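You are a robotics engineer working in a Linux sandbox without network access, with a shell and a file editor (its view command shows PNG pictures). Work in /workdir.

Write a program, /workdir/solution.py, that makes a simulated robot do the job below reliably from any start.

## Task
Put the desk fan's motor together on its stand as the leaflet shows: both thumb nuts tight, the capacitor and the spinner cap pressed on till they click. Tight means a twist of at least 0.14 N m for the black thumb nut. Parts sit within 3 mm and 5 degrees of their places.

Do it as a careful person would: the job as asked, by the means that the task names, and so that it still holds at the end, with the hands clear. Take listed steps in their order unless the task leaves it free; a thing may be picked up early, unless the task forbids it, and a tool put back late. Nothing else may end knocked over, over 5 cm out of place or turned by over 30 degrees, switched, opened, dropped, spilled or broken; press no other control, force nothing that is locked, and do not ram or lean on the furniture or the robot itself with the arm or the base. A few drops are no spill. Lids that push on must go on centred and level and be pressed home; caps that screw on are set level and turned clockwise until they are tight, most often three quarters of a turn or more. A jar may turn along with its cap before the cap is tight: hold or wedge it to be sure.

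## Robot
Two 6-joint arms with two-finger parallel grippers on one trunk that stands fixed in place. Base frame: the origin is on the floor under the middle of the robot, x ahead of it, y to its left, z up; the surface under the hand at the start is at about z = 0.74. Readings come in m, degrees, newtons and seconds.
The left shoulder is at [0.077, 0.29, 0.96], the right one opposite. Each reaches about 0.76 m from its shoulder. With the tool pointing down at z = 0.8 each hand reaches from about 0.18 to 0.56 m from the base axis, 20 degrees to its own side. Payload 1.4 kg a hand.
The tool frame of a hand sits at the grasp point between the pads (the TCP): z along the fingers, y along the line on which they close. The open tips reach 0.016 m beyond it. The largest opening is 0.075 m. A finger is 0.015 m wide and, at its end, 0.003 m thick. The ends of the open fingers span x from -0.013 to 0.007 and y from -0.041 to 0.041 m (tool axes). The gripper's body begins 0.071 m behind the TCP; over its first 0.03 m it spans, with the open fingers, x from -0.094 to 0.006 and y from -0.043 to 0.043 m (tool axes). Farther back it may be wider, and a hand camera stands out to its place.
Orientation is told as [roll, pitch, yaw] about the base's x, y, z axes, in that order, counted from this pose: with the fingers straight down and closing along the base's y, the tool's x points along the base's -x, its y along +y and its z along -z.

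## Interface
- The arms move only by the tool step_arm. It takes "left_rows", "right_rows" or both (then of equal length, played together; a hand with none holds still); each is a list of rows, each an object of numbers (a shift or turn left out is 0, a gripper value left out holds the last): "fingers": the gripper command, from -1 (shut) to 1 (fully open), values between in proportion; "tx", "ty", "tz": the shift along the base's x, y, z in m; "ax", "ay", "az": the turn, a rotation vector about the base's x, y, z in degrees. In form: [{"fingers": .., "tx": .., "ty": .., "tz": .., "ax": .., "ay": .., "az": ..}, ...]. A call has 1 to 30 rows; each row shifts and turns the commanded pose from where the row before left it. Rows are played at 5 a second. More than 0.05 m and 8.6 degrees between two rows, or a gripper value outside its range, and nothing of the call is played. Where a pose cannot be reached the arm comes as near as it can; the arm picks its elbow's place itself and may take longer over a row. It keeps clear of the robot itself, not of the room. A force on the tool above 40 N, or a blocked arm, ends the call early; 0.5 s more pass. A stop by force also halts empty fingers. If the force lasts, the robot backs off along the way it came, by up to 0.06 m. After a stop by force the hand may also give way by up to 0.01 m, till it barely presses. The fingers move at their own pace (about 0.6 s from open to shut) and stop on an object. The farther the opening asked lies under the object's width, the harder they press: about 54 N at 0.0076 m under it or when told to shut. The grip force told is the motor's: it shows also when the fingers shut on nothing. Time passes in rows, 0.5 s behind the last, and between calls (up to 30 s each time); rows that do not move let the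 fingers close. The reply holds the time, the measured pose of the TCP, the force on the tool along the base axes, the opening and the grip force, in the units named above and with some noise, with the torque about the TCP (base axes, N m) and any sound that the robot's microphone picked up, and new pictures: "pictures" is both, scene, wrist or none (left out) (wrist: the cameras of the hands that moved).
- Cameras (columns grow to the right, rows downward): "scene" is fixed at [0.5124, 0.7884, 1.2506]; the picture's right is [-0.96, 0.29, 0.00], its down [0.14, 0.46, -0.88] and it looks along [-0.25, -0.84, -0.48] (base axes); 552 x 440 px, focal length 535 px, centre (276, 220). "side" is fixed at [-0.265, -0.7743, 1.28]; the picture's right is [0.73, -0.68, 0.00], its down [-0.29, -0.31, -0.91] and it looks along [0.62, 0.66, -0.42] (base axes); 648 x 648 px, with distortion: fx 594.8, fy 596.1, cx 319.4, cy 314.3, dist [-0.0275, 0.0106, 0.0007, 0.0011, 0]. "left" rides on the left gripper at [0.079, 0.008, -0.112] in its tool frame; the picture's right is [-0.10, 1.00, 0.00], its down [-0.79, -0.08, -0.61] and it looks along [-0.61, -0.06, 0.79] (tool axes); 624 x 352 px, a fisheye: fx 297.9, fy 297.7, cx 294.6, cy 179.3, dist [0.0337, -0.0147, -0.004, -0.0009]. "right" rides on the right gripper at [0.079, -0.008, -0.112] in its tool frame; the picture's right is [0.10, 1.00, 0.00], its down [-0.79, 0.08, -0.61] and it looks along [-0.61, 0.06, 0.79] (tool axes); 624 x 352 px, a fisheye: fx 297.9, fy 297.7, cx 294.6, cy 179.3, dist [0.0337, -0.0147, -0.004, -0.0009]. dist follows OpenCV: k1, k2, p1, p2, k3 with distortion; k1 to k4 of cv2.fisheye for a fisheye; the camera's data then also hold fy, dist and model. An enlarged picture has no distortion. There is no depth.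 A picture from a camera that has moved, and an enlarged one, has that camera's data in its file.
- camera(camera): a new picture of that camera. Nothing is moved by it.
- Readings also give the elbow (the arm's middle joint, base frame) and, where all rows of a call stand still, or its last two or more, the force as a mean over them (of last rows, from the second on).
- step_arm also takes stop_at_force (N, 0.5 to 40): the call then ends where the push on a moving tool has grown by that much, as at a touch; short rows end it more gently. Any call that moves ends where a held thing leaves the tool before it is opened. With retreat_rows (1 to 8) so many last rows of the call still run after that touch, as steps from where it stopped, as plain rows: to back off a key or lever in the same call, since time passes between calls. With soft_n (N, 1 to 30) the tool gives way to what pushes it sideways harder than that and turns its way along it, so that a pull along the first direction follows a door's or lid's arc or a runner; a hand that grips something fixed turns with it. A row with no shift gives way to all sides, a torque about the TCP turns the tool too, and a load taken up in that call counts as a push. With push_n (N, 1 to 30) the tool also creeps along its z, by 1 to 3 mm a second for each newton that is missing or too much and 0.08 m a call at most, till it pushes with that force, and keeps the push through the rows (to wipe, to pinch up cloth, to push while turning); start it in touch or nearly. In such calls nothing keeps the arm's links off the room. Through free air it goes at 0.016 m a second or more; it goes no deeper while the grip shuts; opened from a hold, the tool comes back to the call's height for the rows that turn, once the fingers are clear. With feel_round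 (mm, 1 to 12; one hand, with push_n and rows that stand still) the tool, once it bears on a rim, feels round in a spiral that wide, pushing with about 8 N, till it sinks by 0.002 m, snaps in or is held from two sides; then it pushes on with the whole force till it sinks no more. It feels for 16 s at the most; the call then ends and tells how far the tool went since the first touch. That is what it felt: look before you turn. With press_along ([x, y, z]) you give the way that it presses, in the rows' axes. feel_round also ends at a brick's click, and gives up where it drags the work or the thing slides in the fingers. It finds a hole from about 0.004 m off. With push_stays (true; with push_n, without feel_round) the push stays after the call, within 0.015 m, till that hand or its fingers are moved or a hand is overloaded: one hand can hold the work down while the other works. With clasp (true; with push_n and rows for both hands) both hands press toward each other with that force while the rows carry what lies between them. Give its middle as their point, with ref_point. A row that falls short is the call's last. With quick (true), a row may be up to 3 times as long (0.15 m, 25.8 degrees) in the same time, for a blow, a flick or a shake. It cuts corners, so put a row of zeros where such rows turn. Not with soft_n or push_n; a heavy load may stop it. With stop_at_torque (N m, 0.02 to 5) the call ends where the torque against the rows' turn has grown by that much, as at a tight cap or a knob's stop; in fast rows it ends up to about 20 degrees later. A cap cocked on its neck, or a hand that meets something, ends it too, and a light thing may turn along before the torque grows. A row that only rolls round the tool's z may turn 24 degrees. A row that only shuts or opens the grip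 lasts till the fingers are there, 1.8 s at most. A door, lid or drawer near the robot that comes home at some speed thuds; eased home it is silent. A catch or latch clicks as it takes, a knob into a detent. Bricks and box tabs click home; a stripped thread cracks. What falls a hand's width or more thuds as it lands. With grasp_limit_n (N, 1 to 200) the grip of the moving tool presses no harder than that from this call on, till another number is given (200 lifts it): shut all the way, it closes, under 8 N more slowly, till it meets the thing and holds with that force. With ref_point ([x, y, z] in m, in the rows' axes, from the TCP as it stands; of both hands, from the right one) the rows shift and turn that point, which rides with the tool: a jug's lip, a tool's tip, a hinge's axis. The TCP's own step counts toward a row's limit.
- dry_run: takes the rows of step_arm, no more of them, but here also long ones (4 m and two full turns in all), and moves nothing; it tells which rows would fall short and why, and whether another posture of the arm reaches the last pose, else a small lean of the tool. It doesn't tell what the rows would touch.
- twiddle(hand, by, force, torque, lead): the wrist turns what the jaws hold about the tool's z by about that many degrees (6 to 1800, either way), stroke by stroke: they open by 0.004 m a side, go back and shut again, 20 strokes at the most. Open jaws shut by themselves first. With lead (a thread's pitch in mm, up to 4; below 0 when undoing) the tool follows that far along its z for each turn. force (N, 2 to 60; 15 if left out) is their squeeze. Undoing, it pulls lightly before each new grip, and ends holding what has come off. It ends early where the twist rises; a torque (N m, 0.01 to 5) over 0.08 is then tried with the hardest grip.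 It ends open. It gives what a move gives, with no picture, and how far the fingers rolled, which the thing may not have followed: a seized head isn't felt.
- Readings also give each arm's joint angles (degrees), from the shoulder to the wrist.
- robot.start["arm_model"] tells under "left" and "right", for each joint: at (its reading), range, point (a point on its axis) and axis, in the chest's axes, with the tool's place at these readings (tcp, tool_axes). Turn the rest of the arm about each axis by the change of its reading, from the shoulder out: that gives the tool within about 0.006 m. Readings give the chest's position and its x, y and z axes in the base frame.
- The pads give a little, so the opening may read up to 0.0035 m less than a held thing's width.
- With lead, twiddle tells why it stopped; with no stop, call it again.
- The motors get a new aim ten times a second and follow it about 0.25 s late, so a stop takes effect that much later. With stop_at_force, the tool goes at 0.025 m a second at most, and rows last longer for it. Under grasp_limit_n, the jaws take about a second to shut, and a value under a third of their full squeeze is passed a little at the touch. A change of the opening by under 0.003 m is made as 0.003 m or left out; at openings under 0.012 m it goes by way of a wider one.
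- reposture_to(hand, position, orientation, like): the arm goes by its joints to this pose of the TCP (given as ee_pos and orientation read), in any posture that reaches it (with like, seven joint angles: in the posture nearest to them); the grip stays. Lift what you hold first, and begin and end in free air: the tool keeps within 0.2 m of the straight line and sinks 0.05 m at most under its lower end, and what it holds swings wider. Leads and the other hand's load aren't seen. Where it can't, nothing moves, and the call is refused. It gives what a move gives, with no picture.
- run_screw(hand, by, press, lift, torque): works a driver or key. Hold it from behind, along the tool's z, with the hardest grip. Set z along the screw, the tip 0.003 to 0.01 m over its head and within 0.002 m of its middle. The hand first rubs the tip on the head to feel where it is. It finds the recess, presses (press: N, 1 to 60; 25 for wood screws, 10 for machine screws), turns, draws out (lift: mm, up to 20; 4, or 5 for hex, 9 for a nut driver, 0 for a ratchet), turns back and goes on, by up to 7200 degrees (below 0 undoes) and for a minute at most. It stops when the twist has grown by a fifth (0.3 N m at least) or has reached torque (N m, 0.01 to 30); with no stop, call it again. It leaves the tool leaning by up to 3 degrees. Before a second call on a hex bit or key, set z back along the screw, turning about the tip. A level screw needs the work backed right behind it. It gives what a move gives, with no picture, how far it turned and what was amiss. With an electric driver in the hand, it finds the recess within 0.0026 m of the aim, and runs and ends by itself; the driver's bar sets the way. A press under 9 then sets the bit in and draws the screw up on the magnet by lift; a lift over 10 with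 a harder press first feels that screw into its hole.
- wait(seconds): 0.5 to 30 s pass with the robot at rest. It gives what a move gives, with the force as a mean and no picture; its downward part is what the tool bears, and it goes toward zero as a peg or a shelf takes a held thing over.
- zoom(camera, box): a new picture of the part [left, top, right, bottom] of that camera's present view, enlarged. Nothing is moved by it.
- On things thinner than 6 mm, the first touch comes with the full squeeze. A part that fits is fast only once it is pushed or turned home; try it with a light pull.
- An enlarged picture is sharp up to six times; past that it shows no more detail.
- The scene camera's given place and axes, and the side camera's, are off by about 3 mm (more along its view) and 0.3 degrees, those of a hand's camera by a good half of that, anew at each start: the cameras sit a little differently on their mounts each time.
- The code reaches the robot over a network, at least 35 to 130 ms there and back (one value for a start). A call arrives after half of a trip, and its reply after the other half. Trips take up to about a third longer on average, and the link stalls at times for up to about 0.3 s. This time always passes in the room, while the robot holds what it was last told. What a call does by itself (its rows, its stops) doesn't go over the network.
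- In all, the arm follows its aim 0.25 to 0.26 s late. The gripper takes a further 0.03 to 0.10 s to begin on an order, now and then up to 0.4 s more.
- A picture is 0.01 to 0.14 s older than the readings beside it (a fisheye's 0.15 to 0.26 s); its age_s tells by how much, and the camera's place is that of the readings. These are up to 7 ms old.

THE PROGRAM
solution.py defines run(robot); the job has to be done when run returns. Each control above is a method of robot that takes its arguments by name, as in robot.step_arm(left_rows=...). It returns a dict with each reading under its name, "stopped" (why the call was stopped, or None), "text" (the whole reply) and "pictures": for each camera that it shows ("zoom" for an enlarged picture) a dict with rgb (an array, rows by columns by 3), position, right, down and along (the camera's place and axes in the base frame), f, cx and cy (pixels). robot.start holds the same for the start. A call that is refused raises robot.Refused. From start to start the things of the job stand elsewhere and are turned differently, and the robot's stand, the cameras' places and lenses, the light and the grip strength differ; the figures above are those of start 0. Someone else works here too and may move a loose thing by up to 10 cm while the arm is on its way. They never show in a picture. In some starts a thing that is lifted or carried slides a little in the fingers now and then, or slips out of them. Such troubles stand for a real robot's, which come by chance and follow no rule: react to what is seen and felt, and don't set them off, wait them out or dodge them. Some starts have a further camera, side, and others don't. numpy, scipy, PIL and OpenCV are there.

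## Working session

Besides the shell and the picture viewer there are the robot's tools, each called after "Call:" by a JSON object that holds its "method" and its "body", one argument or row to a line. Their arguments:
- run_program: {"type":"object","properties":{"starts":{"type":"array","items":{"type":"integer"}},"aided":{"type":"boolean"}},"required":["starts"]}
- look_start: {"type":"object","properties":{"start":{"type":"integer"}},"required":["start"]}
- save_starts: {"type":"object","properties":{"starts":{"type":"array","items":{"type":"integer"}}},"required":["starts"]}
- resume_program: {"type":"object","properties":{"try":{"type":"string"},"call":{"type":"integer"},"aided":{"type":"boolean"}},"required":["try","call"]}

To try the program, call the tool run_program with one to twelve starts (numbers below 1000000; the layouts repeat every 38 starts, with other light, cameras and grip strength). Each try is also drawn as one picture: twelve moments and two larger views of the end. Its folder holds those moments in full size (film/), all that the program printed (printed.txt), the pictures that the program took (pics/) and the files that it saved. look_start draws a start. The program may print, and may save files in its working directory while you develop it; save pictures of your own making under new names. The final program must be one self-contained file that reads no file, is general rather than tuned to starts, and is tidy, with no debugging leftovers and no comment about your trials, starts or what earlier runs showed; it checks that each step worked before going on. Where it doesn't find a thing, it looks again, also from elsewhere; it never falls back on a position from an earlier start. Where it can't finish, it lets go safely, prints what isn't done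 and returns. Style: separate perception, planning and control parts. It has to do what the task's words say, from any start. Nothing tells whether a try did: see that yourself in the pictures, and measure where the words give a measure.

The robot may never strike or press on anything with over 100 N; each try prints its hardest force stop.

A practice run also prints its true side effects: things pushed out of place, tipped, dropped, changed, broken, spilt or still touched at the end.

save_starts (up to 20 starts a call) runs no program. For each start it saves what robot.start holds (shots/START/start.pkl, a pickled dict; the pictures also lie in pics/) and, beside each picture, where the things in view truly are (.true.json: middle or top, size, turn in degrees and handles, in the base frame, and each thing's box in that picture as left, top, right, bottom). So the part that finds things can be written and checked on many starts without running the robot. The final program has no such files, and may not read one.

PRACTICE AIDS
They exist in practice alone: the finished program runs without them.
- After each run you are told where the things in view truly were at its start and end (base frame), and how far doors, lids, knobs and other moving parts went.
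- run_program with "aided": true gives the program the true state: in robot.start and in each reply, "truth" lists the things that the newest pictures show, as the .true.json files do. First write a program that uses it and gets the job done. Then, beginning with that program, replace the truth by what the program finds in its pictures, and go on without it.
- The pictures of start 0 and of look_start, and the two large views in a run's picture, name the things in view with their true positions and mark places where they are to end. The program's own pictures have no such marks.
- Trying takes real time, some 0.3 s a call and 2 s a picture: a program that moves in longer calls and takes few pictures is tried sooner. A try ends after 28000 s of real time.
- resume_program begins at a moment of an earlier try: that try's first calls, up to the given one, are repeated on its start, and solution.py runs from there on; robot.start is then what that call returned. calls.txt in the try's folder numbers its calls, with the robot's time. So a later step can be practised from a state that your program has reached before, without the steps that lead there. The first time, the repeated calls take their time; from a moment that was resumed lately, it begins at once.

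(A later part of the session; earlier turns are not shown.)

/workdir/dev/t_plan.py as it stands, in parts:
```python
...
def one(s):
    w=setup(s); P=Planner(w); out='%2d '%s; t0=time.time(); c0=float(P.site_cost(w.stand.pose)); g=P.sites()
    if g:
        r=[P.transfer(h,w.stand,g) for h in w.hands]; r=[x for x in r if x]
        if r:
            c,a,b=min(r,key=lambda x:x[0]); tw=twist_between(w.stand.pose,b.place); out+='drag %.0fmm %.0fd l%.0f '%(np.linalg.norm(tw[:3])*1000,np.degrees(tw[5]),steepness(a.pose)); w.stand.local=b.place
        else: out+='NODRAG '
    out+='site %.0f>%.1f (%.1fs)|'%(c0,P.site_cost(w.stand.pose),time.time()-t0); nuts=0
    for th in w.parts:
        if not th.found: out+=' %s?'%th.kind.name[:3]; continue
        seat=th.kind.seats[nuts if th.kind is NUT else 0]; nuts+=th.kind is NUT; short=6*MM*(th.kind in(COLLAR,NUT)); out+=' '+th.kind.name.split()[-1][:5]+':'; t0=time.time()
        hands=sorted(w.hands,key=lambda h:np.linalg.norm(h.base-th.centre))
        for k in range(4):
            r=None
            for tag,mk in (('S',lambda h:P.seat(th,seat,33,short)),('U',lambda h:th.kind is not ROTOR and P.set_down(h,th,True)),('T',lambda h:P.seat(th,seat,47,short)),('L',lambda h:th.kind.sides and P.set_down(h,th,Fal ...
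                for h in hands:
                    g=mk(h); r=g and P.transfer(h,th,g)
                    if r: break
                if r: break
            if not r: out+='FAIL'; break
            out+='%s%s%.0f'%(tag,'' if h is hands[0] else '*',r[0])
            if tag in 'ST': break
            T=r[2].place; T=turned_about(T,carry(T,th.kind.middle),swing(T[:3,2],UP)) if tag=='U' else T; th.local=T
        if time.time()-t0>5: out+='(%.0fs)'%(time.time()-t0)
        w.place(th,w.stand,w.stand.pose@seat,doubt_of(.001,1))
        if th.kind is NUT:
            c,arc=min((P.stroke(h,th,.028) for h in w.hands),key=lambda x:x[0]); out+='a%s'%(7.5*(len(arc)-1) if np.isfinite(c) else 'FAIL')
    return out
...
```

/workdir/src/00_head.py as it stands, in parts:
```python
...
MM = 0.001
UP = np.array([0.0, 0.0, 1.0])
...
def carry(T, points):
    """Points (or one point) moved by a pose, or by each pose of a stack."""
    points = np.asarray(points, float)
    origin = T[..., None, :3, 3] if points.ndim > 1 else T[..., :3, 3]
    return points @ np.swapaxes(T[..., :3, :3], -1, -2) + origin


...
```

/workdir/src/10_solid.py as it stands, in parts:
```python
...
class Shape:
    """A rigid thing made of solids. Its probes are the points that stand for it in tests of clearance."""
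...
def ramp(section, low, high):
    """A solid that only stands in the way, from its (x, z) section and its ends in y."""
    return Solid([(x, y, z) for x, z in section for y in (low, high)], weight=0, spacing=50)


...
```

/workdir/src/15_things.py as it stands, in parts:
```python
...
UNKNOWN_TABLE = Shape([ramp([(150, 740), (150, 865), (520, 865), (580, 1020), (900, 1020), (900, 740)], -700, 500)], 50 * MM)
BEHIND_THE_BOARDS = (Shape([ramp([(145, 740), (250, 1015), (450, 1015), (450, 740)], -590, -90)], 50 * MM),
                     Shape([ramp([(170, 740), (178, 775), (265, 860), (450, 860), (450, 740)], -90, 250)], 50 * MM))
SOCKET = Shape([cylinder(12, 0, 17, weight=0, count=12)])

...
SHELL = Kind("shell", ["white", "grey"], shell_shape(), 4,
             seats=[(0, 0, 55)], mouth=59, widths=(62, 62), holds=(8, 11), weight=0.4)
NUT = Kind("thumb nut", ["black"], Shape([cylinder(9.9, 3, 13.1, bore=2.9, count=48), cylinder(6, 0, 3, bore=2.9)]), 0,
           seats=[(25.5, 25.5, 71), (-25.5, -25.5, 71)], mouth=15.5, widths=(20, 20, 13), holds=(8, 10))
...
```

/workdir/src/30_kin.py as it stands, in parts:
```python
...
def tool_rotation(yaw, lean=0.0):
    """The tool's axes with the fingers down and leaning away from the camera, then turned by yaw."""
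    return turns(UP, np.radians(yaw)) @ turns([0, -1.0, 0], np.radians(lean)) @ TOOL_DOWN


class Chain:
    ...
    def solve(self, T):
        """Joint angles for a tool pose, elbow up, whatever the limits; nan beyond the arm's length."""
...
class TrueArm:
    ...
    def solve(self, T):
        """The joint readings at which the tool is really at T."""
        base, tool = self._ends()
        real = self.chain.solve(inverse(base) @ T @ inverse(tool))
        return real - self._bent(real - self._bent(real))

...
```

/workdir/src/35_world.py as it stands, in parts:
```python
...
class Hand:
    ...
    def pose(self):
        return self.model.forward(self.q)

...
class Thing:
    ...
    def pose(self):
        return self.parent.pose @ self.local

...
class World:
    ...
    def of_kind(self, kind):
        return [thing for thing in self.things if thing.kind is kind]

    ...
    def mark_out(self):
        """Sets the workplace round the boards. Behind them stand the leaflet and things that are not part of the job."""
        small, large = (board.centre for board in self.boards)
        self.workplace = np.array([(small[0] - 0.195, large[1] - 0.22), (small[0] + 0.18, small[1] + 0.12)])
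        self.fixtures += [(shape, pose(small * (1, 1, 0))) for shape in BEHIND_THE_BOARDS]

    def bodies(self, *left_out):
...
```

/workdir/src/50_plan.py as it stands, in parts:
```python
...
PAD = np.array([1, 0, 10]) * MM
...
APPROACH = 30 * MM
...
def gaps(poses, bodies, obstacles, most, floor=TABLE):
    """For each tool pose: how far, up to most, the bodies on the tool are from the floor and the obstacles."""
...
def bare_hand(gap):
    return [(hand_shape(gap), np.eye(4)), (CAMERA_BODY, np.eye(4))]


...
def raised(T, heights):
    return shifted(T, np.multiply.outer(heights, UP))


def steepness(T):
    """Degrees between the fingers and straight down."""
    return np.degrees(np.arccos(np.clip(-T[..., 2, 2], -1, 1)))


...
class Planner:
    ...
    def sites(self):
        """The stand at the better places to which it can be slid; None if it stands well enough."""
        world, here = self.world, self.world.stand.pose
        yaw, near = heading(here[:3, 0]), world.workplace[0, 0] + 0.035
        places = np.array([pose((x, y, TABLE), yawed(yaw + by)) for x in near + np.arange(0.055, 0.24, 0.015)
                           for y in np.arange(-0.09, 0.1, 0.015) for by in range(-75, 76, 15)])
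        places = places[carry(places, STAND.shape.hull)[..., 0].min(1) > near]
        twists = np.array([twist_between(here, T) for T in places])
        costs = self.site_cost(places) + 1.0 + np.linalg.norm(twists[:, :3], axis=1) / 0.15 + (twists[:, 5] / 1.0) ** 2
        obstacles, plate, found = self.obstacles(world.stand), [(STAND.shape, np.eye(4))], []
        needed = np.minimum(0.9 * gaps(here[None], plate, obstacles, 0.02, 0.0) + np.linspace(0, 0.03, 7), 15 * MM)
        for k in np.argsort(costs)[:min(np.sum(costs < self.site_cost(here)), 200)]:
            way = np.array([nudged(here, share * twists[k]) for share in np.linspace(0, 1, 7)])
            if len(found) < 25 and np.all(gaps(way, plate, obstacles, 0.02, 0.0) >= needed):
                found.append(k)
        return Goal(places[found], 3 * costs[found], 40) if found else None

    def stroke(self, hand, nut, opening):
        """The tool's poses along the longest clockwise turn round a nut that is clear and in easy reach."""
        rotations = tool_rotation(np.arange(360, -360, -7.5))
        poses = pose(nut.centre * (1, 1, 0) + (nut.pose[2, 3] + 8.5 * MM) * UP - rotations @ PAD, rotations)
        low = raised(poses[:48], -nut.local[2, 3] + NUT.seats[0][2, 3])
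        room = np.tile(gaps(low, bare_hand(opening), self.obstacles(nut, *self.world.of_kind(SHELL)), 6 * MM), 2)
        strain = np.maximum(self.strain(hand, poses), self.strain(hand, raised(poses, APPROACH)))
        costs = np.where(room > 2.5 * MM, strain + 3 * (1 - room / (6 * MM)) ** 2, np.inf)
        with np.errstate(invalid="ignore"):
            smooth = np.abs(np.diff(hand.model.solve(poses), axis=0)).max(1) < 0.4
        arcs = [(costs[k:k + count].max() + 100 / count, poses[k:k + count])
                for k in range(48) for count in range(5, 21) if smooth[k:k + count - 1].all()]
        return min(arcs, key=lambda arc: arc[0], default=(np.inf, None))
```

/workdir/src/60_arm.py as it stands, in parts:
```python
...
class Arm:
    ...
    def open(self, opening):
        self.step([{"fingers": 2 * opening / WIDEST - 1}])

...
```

View /workdir/v/a.png

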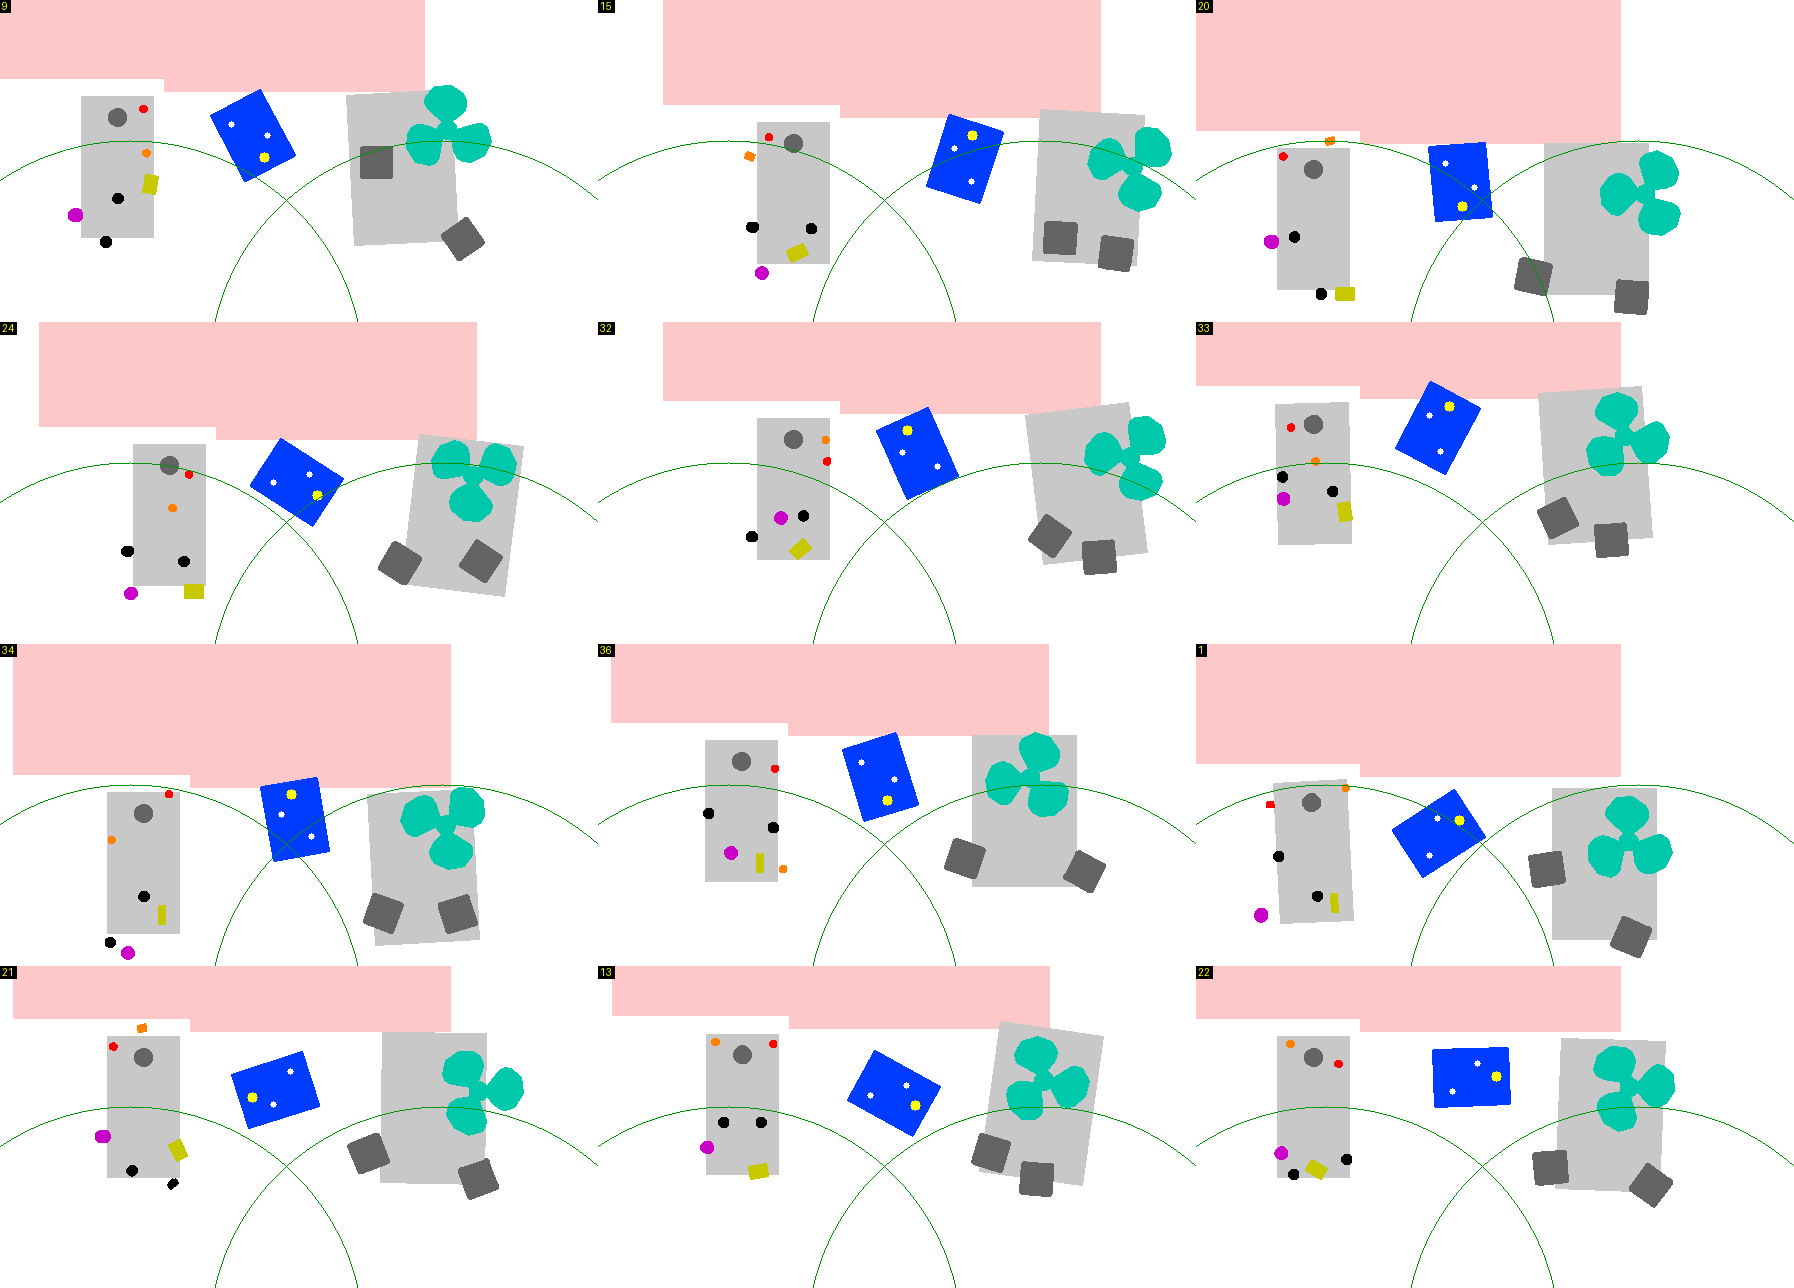

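```bash
cd /workdir; python3 - <<'E'
s=open('/workdir/src/35_world.py').read()
s=s.replace('''        self.fixtures += [(shape, pose(small * (1, 1, 0))) for shape in BEHIND_THE_BOARDS]
''','''        behind = max(carry(thing.pose, thing.shape.hull)[:, 0].max() for thing in self.things[:3])
        self.fixtures += [(LEAFLET, pose((behind + 8 * MM, small[1], 0))), (CLOTH, pose(small * (1, 1, 0)))]
''')
open('/workdir/src/35_world.py','w').write(s)
s=open('/workdir/src/15_things.py').read()
i=s.index('BEHIND_THE_BOARDS'); j=s.index('SOCKET =')
s=s[:i]+'''LEAFLET = Shape([ramp([(0, 740), (100, 1015), (300, 1015), (300, 740)], -590, -90)], 50 * MM)
CLOTH = Shape([ramp([(170, 740), (178, 775), (265, 860), (450, 860), (450, 740)], -90, 250)], 50 * MM)
'''+s[j:]
open('/workdir/src/15_things.py','w').write(s)
s=open('/workdir/src/50_plan.py').read()
i=s.index('    def stroke(')
s=s[:i]+'''    def stroke(self, hand, nut, opening):
        """The cost and the tool's poses of the best clockwise turn round a nut: long, clear and in easy reach."""
        obstacles, arcs = self.obstacles(nut, *self.world.of_kind(SHELL)), [(np.inf, None)]
        for lean in (0, 12, 24):
            rotations = tool_rotation(np.arange(360, -360, -7.5), lean)
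            poses = pose(carry(nut.pose, 8.5 * MM * UP) - rotations @ PAD, rotations)
            seated = raised(poses[:48], NUT.seats[0][2, 3] - nut.local[2, 3])
            room = np.tile(gaps(seated, bare_hand(opening), obstacles, 6 * MM), 2)
            strain = np.maximum(self.strain(hand, poses), self.strain(hand, raised(poses, APPROACH)))
            costs = np.where(room > 2.5 * MM, strain + 3 * (1 - room / (6 * MM)) ** 2 + (lean / 15) ** 2, np.inf)
            with np.errstate(invalid="ignore"):
                smooth = np.abs(np.diff(hand.model.solve(poses), axis=0)).max(1) < 0.4
            arcs += [(costs[k:k + count].max() + 100 / count, poses[k:k + count])
                     for k in range(48) for count in range(5, 21) if smooth[k:k + count - 1].all()]
        return min(arcs, key=lambda arc: arc[0])
'''
s=s.replace("needed = np.minimum(0.9 * gaps(here[None], plate, obstacles, 0.02, 0.0) + np.linspace(0, 0.03, 7), 15 * MM)","needed = np.minimum(gaps(here[None], plate, obstacles, 0.02, 0.0) + np.linspace(-MM, 0.02, 7), 15 * MM)")
open('/workdir/src/50_plan.py','w').write(s)
s=open('/workdir/dev/t_plan.py').read()
s=s.replace("out+='a%s'%(7.5*(len(arc)-1) if np.isfinite(c) else 'FAIL')","out+='a%.0f/%.0f'%(7.5*(len(arc)-1),steepness(arc[0])) if np.isfinite(c) else 'aFAIL'")
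open('/workdir/dev/t_plan.py','w').write(s)
E
export OMP_NUM_THREADS=1; time python3 dev/t_plan.py 1 4 5 9 13 15 20 21 22 23 24 32 33 34 36 | sed 's/ bush/bu/; s/stato/st/; s/rotor/ro/; s/colla/co/; s/shell/sh/; s/capac/C/; s/blade/bl/; s/nut/n/g'
```

```text
 1 drag 114mm -0d l5 site 10>0.1 (2.2s)|bu:S2 st:S0 ro:S0 co:FAIL sh:S3 n:S0a135/0 n:S0a68/24 C:S1 bl:S1 cap:L5U7S1
 4 drag 125mm -15d l25 site 78>8.5 (2.0s)|bu:S2 st:S1 ro:S2 co:S1 sh:S1 n:S0a98/12 n:U11S0a112/24 C:U9S1 bl:S2 cap:U6S1
 5 drag 99mm 0d l5 site 9>0.2 (1.6s)|bu:U7S2 st:S0 ro:S0 co:S1 sh:S3 n:S2a135/0 n:S0a68/24 C:U8S1 bl:S1 cap:S1
 9 drag 142mm 0d l15 site 54>2.6 (1.3s)|bu:S2 st:S0 ro:S0 co:S1 sh:S1 n:S1a120/0 n:S0a98/12 C:U7S1 bl:S1 cap:S1
13 drag 128mm 30d l25 site 77>10.1 (1.1s)|bu:S5 st:S1 ro:S2 co:S3 sh:S2 n:S1a105/12 n:S0a128/24 C:U8S1 bl:S2 cap:S1
15 drag 207mm 15d l5 site 77>0.2 (0.9s)|bu:U9S2 st:S0 ro:S0 co:S1 sh:S0 n:S1a128/0 n:S0a98/0 C:U7S0 bl:S1 cap:S1
20 drag 144mm -15d l5 site 12>0.2 (1.4s)|bu:U13S2 st:S0 ro:S0 co:S1 sh:U5S0 n:S0a90/24 n:U4S0a105/0 C:U8S6 bl:S1 cap:S1
21 drag 126mm -30d l25 site 75>6.9 (0.9s)|bu:FAIL st:S1 ro:S2 co:S3 sh:S2 n:S0a142/24 n:U8S1a98/12 C:U8S1 bl:S1 cap:S2
22 drag 147mm 0d l25 site 99>9.0 (1.0s)|bu:S6 st:S1 ro:S2 co:S2 sh:S2 n:S1a98/12 n:S0a128/24 C:U7S1 bl:S2 cap:S1
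23 drag 169mm -30d l30 site 120>6.9 (1.0s)|bu:S5 st:S1 ro:S2 co:S1 sh:S1 n:S0a128/24 n:S1a98/12 C:U12S1 bl:S1 cap:S1
24 drag 132mm 0d l10 site 33>0.1 (1.7s)|bu:S2 st:S1 ro:S0 co:S1 sh:S0 n:S1a135/0 n:S0a135/0 C:U11S1 bl:S1 cap:S1
32 drag 169mm -15d l10 site 74>1.1 (2.2s)|bu:S2 st:S0 ro:S0 co:S1 sh:S1 n:S1a90/0 n:S0a105/0 C:U13S0 bl:S1 cap:S1
33 drag 178mm 30d l20 site 93>4.3 (1.9s)|bu:S2 st:S0 ro:S1 co:S1 sh:S1 n:S0a98/0 n:S0a98/0 C:U7S1 bl:S1 cap:S1
34 drag 93mm 15d l5 site 16>0.0 (1.6s)|bu:S2 st:S0 ro:S0 co:S1 sh:S1 n:S3a135/0 n:S0a120/0 C:S1 bl:S1 cap:L8U10S1
36 drag 137mm 0d l25 site 65>2.6 (1.5s)|bu:S2 st:S0 ro:S0 co:S1 sh:S1 n:S0a105/0 n:S0a98/12 C:S1 bl:S1 cap:S1
real	1m30.374s
user	2m35.361s
sys	0m1.507s
```

```bash
cd /workdir && wc -l src/*.py dev/harness.py && cat mk.sh && cat src/00_head.py src/10_solid.py src/15_things.py
```

```text
   139 src/00_head.py
   152 src/10_solid.py
   141 src/15_things.py
   218 src/20_fit.py
    95 src/25_find.py
   150 src/30_kin.py
   156 src/35_world.py
   147 src/40_eyes.py
   390 src/50_plan.py
   141 src/60_arm.py
    72 src/65_seat.py
    64 src/70_job.py
   123 dev/harness.py
  1988 total
#!/bin/bash
cd /workdir; rm -f solution.py
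for f in src/*.py; do cat $f >> solution.py; printf '\n\n' >> solution.py; done
if [ -n "$1" ]; then cat dev/harness.py dev/$1.py >> solution.py; else truncate -s -2 solution.py; fi
python3 -m py_compile solution.py && rm -rf __pycache__ && wc -l solution.py
"""Puts the desk fan's motor together on its stand, in the order of the leaflet.

The parts of the program, from top to bottom:
  geometry    rotations and rigid poses (4 x 4 matrices, metres)
  shapes      the stand, the parts and the hand as convex solids with round holes
  perception  finds the parts by colour and fits their shapes to the edges in the pictures
  arm model   kinematics, and the error of the readings as learnt from the pictures
  planning    chooses views, grasps and paths that are in reach and clear
  control     moves the arms and takes the pictures
  the job     the steps of the leaflet, each checked before the next
"""
import functools
import itertools

import cv2
import numpy as np
from scipy.spatial import ConvexHull
from scipy.spatial.transform import Rotation

MM = 0.001
UP = np.array([0.0, 0.0, 1.0])
TABLE = 0.74
BOARD_TOP = TABLE + 8 * MM


# ======================================================================================
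# Geometry
# ======================================================================================

def unit(v):
    v = np.asarray(v, float)
    return v / np.maximum(np.linalg.norm(v, axis=-1, keepdims=True), 1e-12)


def turn(vector):
    """Rotation matrix of a rotation vector in radians."""
    return cv2.Rodrigues(np.asarray(vector, float).reshape(3, 1))[0]


def turns(axis, radians):
    """Rotation matrices about one unit axis, for an array of angles."""
    cross = np.cross(np.eye(3), axis)
    radians = np.asarray(radians, float)[..., None, None]
    return np.eye(3) + np.sin(radians) * cross + (1 - np.cos(radians)) * (cross @ cross)


def turn_vector(rotation):
    return Rotation.from_matrix(rotation).as_rotvec()


def about(axis, degrees):
    return turn(unit(axis) * np.radians(degrees))


def yawed(degrees):
    return about(UP, degrees)


def swing(a, b):
    """The smallest rotation that takes direction a to direction b."""
    a, b = unit(a), unit(b)
    axis = np.cross(a, b)
    if np.linalg.norm(axis) < 1e-9:
        axis = np.cross(a, np.eye(3)[np.argmin(np.abs(a))])
    return about(axis, angle_between(a, b))


def angle_between(a, b):
    return float(np.degrees(np.arccos(np.clip(unit(a) @ unit(b), -1, 1))))


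def heading(v):
    return float(np.degrees(np.arctan2(v[1], v[0])))


def wrap(degrees, period=360.0):
    return (degrees + period / 2) % period - period / 2


def distance_to_line(points, a, b):
    """Of points from the stretch between a and b."""
    share = np.clip(np.sum((points - a) * (b - a), -1) / np.sum((b - a) ** 2, -1), 0, 1)
    return np.linalg.norm(points - a - share[..., None] * (b - a), axis=-1)


def pose(position=(0, 0, 0), rotation=None):
    """One pose, or a stack of them."""
    position, rotation = np.asarray(position, float), np.eye(3) if rotation is None else np.asarray(rotation)
    out = np.zeros(np.broadcast_shapes(position.shape[:-1], rotation.shape[:-2]) + (4, 4))
    out[..., :3, :3], out[..., :3, 3], out[..., 3, 3] = rotation, position, 1
    return out


def inverse(T):
    back = np.swapaxes(T[..., :3, :3], -1, -2)
    return pose(-np.einsum("...ij,...j->...i", back, T[..., :3, 3]), back)


def carry(T, points):
    """Points (or one point) moved by a pose, or by each pose of a stack."""
    points = np.asarray(points, float)
    origin = T[..., None, :3, 3] if points.ndim > 1 else T[..., :3, 3]
    return points @ np.swapaxes(T[..., :3, :3], -1, -2) + origin


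def shifted(T, shift):
    return pose(T[..., :3, 3] + shift, T[..., :3, :3])


def nudged(T, twist):
    """T shifted by twist[:3] and turned about its own origin by twist[3:]."""
    return pose(T[:3, 3] + twist[:3], turn(twist[3:]) @ T[:3, :3])


def twist_between(A, B):
    """The twist with nudged(A, twist) == B."""
    return np.r_[B[:3, 3] - A[:3, 3], turn_vector(B[:3, :3] @ A[:3, :3].T)]


def lever(offset):
    """Turns a twist into that of a point at this offset."""
    return np.block([[np.eye(3), np.cross(offset, np.eye(3))], [np.zeros((3, 3)), np.eye(3)]])


def both(rotation):
    """Rotates both halves of a twist."""
    return np.kron(np.eye(2), rotation)


def doubt_of(shift, tilt, spin=None, frame=np.eye(3)):
    """Covariance of a twist that is known to within shift (m), tilt and spin (degrees)."""
    angles = np.broadcast_to(tilt, 2).tolist() + [tilt if spin is None else spin]
    return both(frame) @ np.diag(np.r_[np.broadcast_to(shift, 3), np.radians(angles)] ** 2) @ both(frame).T


def tilt_of(T):
    return angle_between(T[:3, 2], UP)


# ======================================================================================
# Shapes
# ======================================================================================

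class Solid:
    """A convex body, given by points in mm, with round holes (x, y, radius) along z.

    It keeps points on its edges with the normals of the two faces that meet there. An edge
    shows in a picture where it is sharp or where it lies on the outline. A solid of weight 0
    only hides what is behind it. A sheet has no edges but the line through its points.
    """

    def __init__(self, points, holes=(), weight=1.0, spacing=1.5, sheet=False):
        points = np.asarray(points, float) * MM
        hull = ConvexHull(points)
        self.corners = points[hull.vertices]
        self.planes = hull.equations[np.unique(hull.equations.round(6) + 0.0, axis=0, return_index=True)[1]]
        self.holes = np.array(holes, float).reshape(-1, 3) * MM
        self.centre = (points.min(0) + points.max(0)) / 2
        self.half = points.max(0) - self.centre
        self.radius = np.linalg.norm(points - self.centre, axis=1).max()
        normals = hull.equations[:, :3]
        lines = []
        for face, (triangle, neighbours) in enumerate(zip(hull.simplices, hull.neighbors)):
            for k, other in enumerate(neighbours):
                if other > face and normals[face] @ normals[other] < 1 - 1e-8:
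                    lines.append((points[triangle[k - 1]], points[triangle[k - 2]], normals[face], normals[other]))
        if sheet:
            lines = [(a, b, UP, -UP) for a, b in zip(points, points[1:])]
        for x, y, r in self.holes:
            count = int(np.clip(r / MM * 6, 20, 60))
            for side, z in ((1, points[:, 2].max()), (-1, points[:, 2].min())):
                rim = ring(r * (1 + 3.3 / count ** 2), z, x, y, count)
                for a, b in zip(rim, np.roll(rim, 1, axis=0)):
                    lines.append((a, b, side * UP, unit([x, y, z] - (a + b) / 2)))
        rows = []
        for a, b, first, second in lines:
            length = np.linalg.norm(b - a)
            count = int(np.ceil(length / (spacing * MM)))
            rows += [np.r_[a + (b - a) * (k + 0.5) / count, (b - a) / length, first, second, weight * length / count]
                     for k in range(count)]
        self.edges = np.array(rows).reshape(-1, 13)

    def blocks(self, points, eye):
        """Whether the body stands between each point and the eye."""
        rays = eye - points
        lengths = np.linalg.norm(rays, axis=1)
        rays = rays / lengths[:, None]
        result = np.zeros(len(points), bool)
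        near = np.flatnonzero(np.linalg.norm(np.cross(self.centre - points, rays), axis=1) < self.radius)
        if len(near) == 0:
            return result
        start, rays = points[near], rays[near]
        slope = rays @ self.planes[:, :3].T
        height = start @ self.planes[:, :3].T + self.planes[:, 3] + 0.08 * MM
        reach = -height / np.where(np.abs(slope) < 1e-9, 1e-9, slope)
        enter = np.maximum(np.where(slope < -1e-9, reach, -np.inf).max(1), 0.0)
        leave = np.minimum(np.where(slope >= -1e-9, reach, np.inf).min(1), lengths[near])
        hit = leave > enter
        leave = np.where(hit, leave, enter)
        for x, y, r in self.holes:
            ends = [np.linalg.norm((start + rays * t[:, None])[:, :2] - (x, y), axis=1) for t in (enter, leave)]
            hit &= np.maximum(*ends) > r + 0.08 * MM
        result[near] = hit
        return result

    def distance(self, points):
        """A lower bound of each point's distance from the body; negative inside."""
        result = (points @ self.planes[:, :3].T + self.planes[:, 3]).max(1)
        for x, y, r in self.holes[self.holes[:, 2] > 10 * MM]:
            result = np.maximum(result, r - np.hypot(points[:, 0] - x, points[:, 1] - y))
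        return result


class Shape:
    """A rigid thing made of solids. Its probes are the points that stand for it in tests of clearance."""

    def __init__(self, solids, probe_spacing=3 * MM):
        self.solids = list(solids)
        self.corners = np.vstack([s.corners for s in self.solids])
        self.centre = (self.corners.min(0) + self.corners.max(0)) / 2
        self.radius = np.linalg.norm(self.corners - self.centre, axis=1).max()
        self.hull = self.corners[ConvexHull(self.corners).vertices]
        edges = np.vstack([s.edges for s in self.solids])
        self.probes = edges[np.unique(np.round(edges[:, :3] / probe_spacing), axis=0, return_index=True)[1], :3]
        edges = edges[edges[:, 12] > 0]
        self.points, self.tangents = edges[:, 0:3], edges[:, 3:6]
        self.first, self.second, self.lengths = edges[:, 6:9], edges[:, 9:12], edges[:, 12]
        self.sharp = np.einsum("ij,ij->i", self.first, self.second) < 0.75

    def blocks(self, points, eye):
        hidden = np.zeros(len(points), bool)
        for solid in self.solids:
            free = np.flatnonzero(~hidden)
            hidden[free] = solid.blocks(points[free], eye)
        return hidden

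    def distance(self, points, most):
        """Each point's distance from the shape, as far as it is less than most."""
        result = np.full(len(points), most)
        near = np.flatnonzero(np.linalg.norm(points - self.centre, axis=1) < self.radius + most)
        for solid in self.solids if len(near) else []:
            index = near[np.all(np.abs(points[near] - solid.centre) < solid.half + most, axis=1)]
            result[index] = np.minimum(result[index], solid.distance(points[index]))
        return result

    def edges_seen_from(self, eye):
        """Indices of the edge points that show from the eye (given in the shape's own frame)."""
        rays = eye - self.points
        first = np.einsum("ij,ij->i", rays, self.first) > 0
        second = np.einsum("ij,ij->i", rays, self.second) > 0
        index = np.flatnonzero((first != second) | (self.sharp & first))
        return index[~self.blocks(self.points[index], eye)]


def ring(radius, z, x=0.0, y=0.0, count=36):
    angles = (np.arange(count) + 0.5) * 2 * np.pi / count
    return np.c_[x + radius * np.cos(angles), y + radius * np.sin(angles), np.full(count, z)]


def lathe(profile, x=0.0, y=0.0, bore=0.0, count=36, **options):
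    """A round solid from (radius, z) pairs."""
    points = np.vstack([ring(r * (1 + 3.3 / count ** 2), z, x, y, count) for r, z in profile])
    return Solid(points, [(x, y, bore)] if bore else (), **options)


def cylinder(radius, bottom, top, x=0.0, y=0.0, **options):
    return lathe([(radius, bottom), (radius, top)], x, y, **options)


def box(xs, ys, zs, **options):
    return Solid(list(itertools.product(xs, ys, zs)), **options)


def ramp(section, low, high):
    """A solid that only stands in the way, from its (x, z) section and its ends in y."""
    return Solid([(x, y, z) for x, z in section for y in (low, high)], weight=0, spacing=50)


def slab(half, corner, bottom, top, **options):
    """A square plate with rounded corners."""
    spots = itertools.product((corner - half, half - corner), repeat=2)
    return Solid(np.vstack([ring(corner * 1.008, z, x, y, 24) for x, y in spots for z in (bottom, top)]), **options)


def rounded_box(xs, ys, zs, radius, **options):
    ball = np.vstack([ring(np.cos(a), np.sin(a), count=12) for a in np.radians(np.arange(-75, 76, 30))])
    ball = radius * ball / np.abs(ball).max(0)
    spots = itertools.product(*[(low + radius, high - radius) for low, high in (xs, ys, zs)])
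    return Solid(np.vstack([ball + spot for spot in spots]), **options)




def corner_spots(half=25.5):
    return list(itertools.product((half, -half), repeat=2))


def stand_shape():
    """The stand, seen from the motor's axis on the table; x points to the capacitor's clip."""
    solids = [rounded_box((-60, 85), (-55, 55), (2, 14), 2.7), slab(31.05, 4.7, 14, 17.45),
              cylinder(12, 17.45, 24.9, bore=7.9, count=48)]
    solids += [cylinder(5.15, 17.45, 37, x, y) for x, y in corner_spots()]
    tip = [(2.4 * np.cos(a), 84.2 + 2.4 * np.sin(a)) for a in np.radians([0, 20, 40, 60, 80])]
    for s in (1, -1):
        solids += [lathe([(2.4, 37)] + tip, 25.5 * s, 25.5 * s, count=24),
                   box((29.4 * s, 31.1 * s), (-21, 21), (17.45, 23.5)),
                   box((-21, 21), (29.4 * s, 31.1 * s), (17.45, 23.5)),
                   box((49.4, 71), (19 * s, 21.85 * s), (14, 20.7)),
                   box((49.4, 52.3), (9.1 * s, 19 * s), (14, 20.7)),
                   box((68.1, 71), (9.1 * s, 19 * s), (14, 20.7))]
    return Shape(solids)


def stator_shape():
    holes = [(x, y, 3.1) for x, y in corner_spots()] + [(0, 0, 18.25)]
    return Shape([slab(31, 5.2, 0, 18, holes=holes), cylinder(27, 18, 26, bore=19, weight=0),
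                  cylinder(27, -8, 0, bore=19, weight=0)])


def rotor_shape():
    return Shape([lathe([(3, 0), (3.95, 1), (3.95, 16.2)], weight=0.3),
                  lathe([(15.95, 16.2), (17.15, 17.4), (17.15, 33), (15.95, 34.2)], count=48),
                  lathe([(3.98, 34.2), (3.98, 68), (2.97, 69)]), lathe([(2.97, 69), (2.97, 104), (2, 105)])])


def cap_shape():
    dome = [(12.08 * np.cos(a), 12.1 + 10.05 * np.sin(a)) for a in np.radians([0, 8, 20, 32, 45, 58, 72, 86])]
    return Shape([cylinder(12.1, 0, 12.1, bore=3.3), lathe(dome)])


def shell_shape():
    vents = [(19 * np.cos(a), 19 * np.sin(a), 3.87) for a in np.radians(np.arange(22.5, 360, 45))]
    solids = [slab(31, 5, 13, 16, holes=[(x, y, 3.1) for x, y in corner_spots()] + vents + [(0, 0, 4.3)]),
              cylinder(9, 16, 21, bore=4.3)]
    solids += [cylinder(5.4, 0, 13, x, y, bore=3.1, weight=0.5) for x, y in corner_spots()]
    for s in (1, -1):
        solids += [box((29.2 * s, 31 * s), (-21, 21), (4, 13), weight=0.5),
                   box((-21, 21), (29.2 * s, 31 * s), (4, 13), weight=0.5)]
    return Shape(solids)


def blade_shape():
    rim = np.array([(16.3, 7.4, 14.9), (32, 18.3, 14.9), (42.4, 29.3, 15.1), (49.3, 34.2, 15.2), (57.8, 36.2, 15.4),
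                    (69.5, 33.1, 15.3), (86.3, 11.7, 10.8), (84, -19.3, 6.1), (65, -41.1, 2.8), (51.6, -45.4, 2.8),
                    (40.4, -44, 2.6), (32.7, -39.2, 2.5), (25.9, -31.8, 2.5), (13.9, -11.6, 2.6)])
    return Shape([cylinder(18.05, 0, 25.9, bore=3.25, count=48)]
                 + [Solid(rim @ yawed(a).T, weight=0.15, sheet=True) for a in (0, 120, 240)])


def finger_solids(side, gap):
    """A finger in the tool's frame: its tip, its shank and its foot."""
    def section(z, back, inner, front_outer, back_outer):
        corners = [(6.7, inner), (6.7, front_outer), (back, inner), (back, back_outer)]
        return [(x, side * (gap / MM / 2 + y), z) for x, y in corners]

    end = [(x, side * (gap / MM / 2 + y), 16) for x in (-3.3, 5.5) for y in (0.7, 2.0)]
    knee, root = section(-13.2, -31, 0.8, 7.6, 4.1), section(-56, -68, 3, 25.7, 8)
    solids = [Solid(end + section(15, -4.3, 0.5, 2.6, 1.5) + knee, spacing=1.0), Solid(knee + root, spacing=3),
              Solid(root + section(-71, -94, 3, 25.7, 14), weight=0, spacing=6)]
    for solid in solids[:2]:
        solid.edges[np.min(np.abs(solid.edges[:, 2:3] / MM - (-13.2, -56)), axis=1) < 0.01, 12] = 0
    return solids


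@functools.lru_cache(maxsize=None)
def hand_of_gap(millimetres):
    body = [box((-94, 7), (-50, 50), (-101, -70), weight=0, spacing=10),
            cylinder(33, -170, -101, -44, weight=0, spacing=12, count=12),
            box((-90, 10), (-40, 40), (-275, -170), weight=0, spacing=20),
            box((-15, 80), (-14, 14), (-145, -125), weight=0, spacing=10)]
    fingers = finger_solids(1, millimetres * MM) + finger_solids(-1, millimetres * MM)
    shape = Shape(fingers + body)
    shape.sharp[:] = False
    return shape


def hand_shape(gap):
    """The hand in the tool's frame, without its camera."""
    return hand_of_gap(round(gap / MM * 2) / 2)


CAMERA_BODY = Shape([lathe([(12, -146), (22, -132), (22, -116), (12, -102)], 88, 0, count=8, weight=0, spacing=8)])
ROBOT_SHELF = Shape([box((-100, 150), (-420, 420), (835, 890), weight=0, spacing=10)])

UNKNOWN_TABLE = Shape([ramp([(150, 740), (150, 865), (520, 865), (580, 1020), (900, 1020), (900, 740)], -700, 500)], 50 * MM)
LEAFLET = Shape([ramp([(0, 740), (100, 1015), (300, 1015), (300, 740)], -590, -90)], 50 * MM)
CLOTH = Shape([ramp([(170, 740), (178, 775), (265, 860), (450, 860), (450, 740)], -90, 250)], 50 * MM)
SOCKET = Shape([cylinder(12, 0, 17, weight=0, count=12)])


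class Kind:
    """A kind of thing. Lengths come in mm.

    fold: how many turns about its z look alike (0: it is round). two_way: it is the same upside down.
    seats: where it belongs on the stand. mouth: how far over a seat it begins to engage.
    widths: across x, y and, if it may be taken by its ends, z. holds: the heights at which the pads may take it.
    """

    def __init__(self, name, colours, shape, fold, two_way=False, seats=(), mouth=0, widths=(), holds=(), weight=0.1):
        self.name, self.colours, self.shape = name, colours, shape
        self.fold, self.two_way, self.weight = fold, two_way, weight
        self.seats = [pose(np.array(seat) * MM) for seat in seats]
        self.mouth, self.widths, self.holds = mouth * MM, np.array(widths) * MM, np.array(holds) * MM
        self.middle = shape.centre if fold == 1 else shape.centre * UP
        self.flip = pose(2 * self.middle * UP, about((0, 1, 0), 180))
        self.alike = pose(rotation=turns(UP, np.linspace(0, 2 * np.pi, fold or 36, endpoint=False)))
        if two_way:
            self.alike = np.concatenate([self.alike, self.alike @ self.flip])
        self.tumbles = len(widths) == 3
        self.sides = [about((0, 1, 0), 90)] * (self.tumbles or not fold) + [about((1, 0, 0), 90)] * bool(self.tumbles and fold)


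STAND = Kind("stand", ["blue"], stand_shape(), 1, widths=(62, 62), holds=(21,), weight=0)
BUSH = Kind("bush", ["bronze"], Shape([cylinder(7.15, 0, 16.2, bore=4.3, count=48)]), 0, True,
            seats=[(0, 0, 18)], mouth=7, widths=(14, 14, 16), holds=(13, 11, 8))
STATOR = Kind("stator", ["bronze", "black", "grey"], stator_shape(), 4, True,
              seats=[(0, 0, 37)], mouth=49.5, widths=(62, 62), holds=(8, 11), weight=2.3)
ROTOR = Kind("rotor", ["grey", "white"], rotor_shape(), 0,
             seats=[(0, 0, 22)], mouth=25, widths=(8, 8), holds=(56, 62), weight=1.5)
COLLAR = Kind("collar", ["red"], Shape([cylinder(7.06, 0, 11.1, bore=4.35, count=48)]), 0, True,
              seats=[(0, 0, 56.2)], mouth=71, widths=(14, 14, 11), holds=(5.5, 7.5))
SHELL = Kind("shell", ["white", "grey"], shell_shape(), 4,
             seats=[(0, 0, 55)], mouth=59, widths=(62, 62), holds=(8, 11), weight=0.4)
NUT = Kind("thumb nut", ["black"], Shape([cylinder(9.9, 3, 13.1, bore=2.9, count=48), cylinder(6, 0, 3, bore=2.9)]), 0,
           seats=[(25.5, 25.5, 71), (-25.5, -25.5, 71)], mouth=15.5, widths=(20, 20, 13), holds=(8, 10))
CAPACITOR = Kind("capacitor", ["yellow"], Shape([rounded_box((-7, 7), (-18, 18), (0, 25), 1.6)]), 2,
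                 seats=[(60.2, 0, 14)], mouth=7, widths=(14, 36, 25), holds=(16, 12.5))
BLADE = Kind("fan blade", ["teal"], blade_shape(), 3,
             seats=[(0, 0, 90.5)], mouth=36.5, widths=(36, 36), holds=(20.5, 22), weight=0.3)
CAP = Kind("spinner cap", ["white"], cap_shape(), 0, seats=[(0, 0, 117)], mouth=10, widths=(24, 24, 21), holds=(7, 9))
SMALL_BOARD = Kind("small board", ["pale blue"], Shape([box((-135, 135), (-70, 70), (0, 8), spacing=3)], 8 * MM), 2)
LARGE_BOARD = Kind("large board", ["dark wood"], Shape([box((-145, 145), (-100, 100), (0, 8), spacing=3)], 8 * MM), 2)
```

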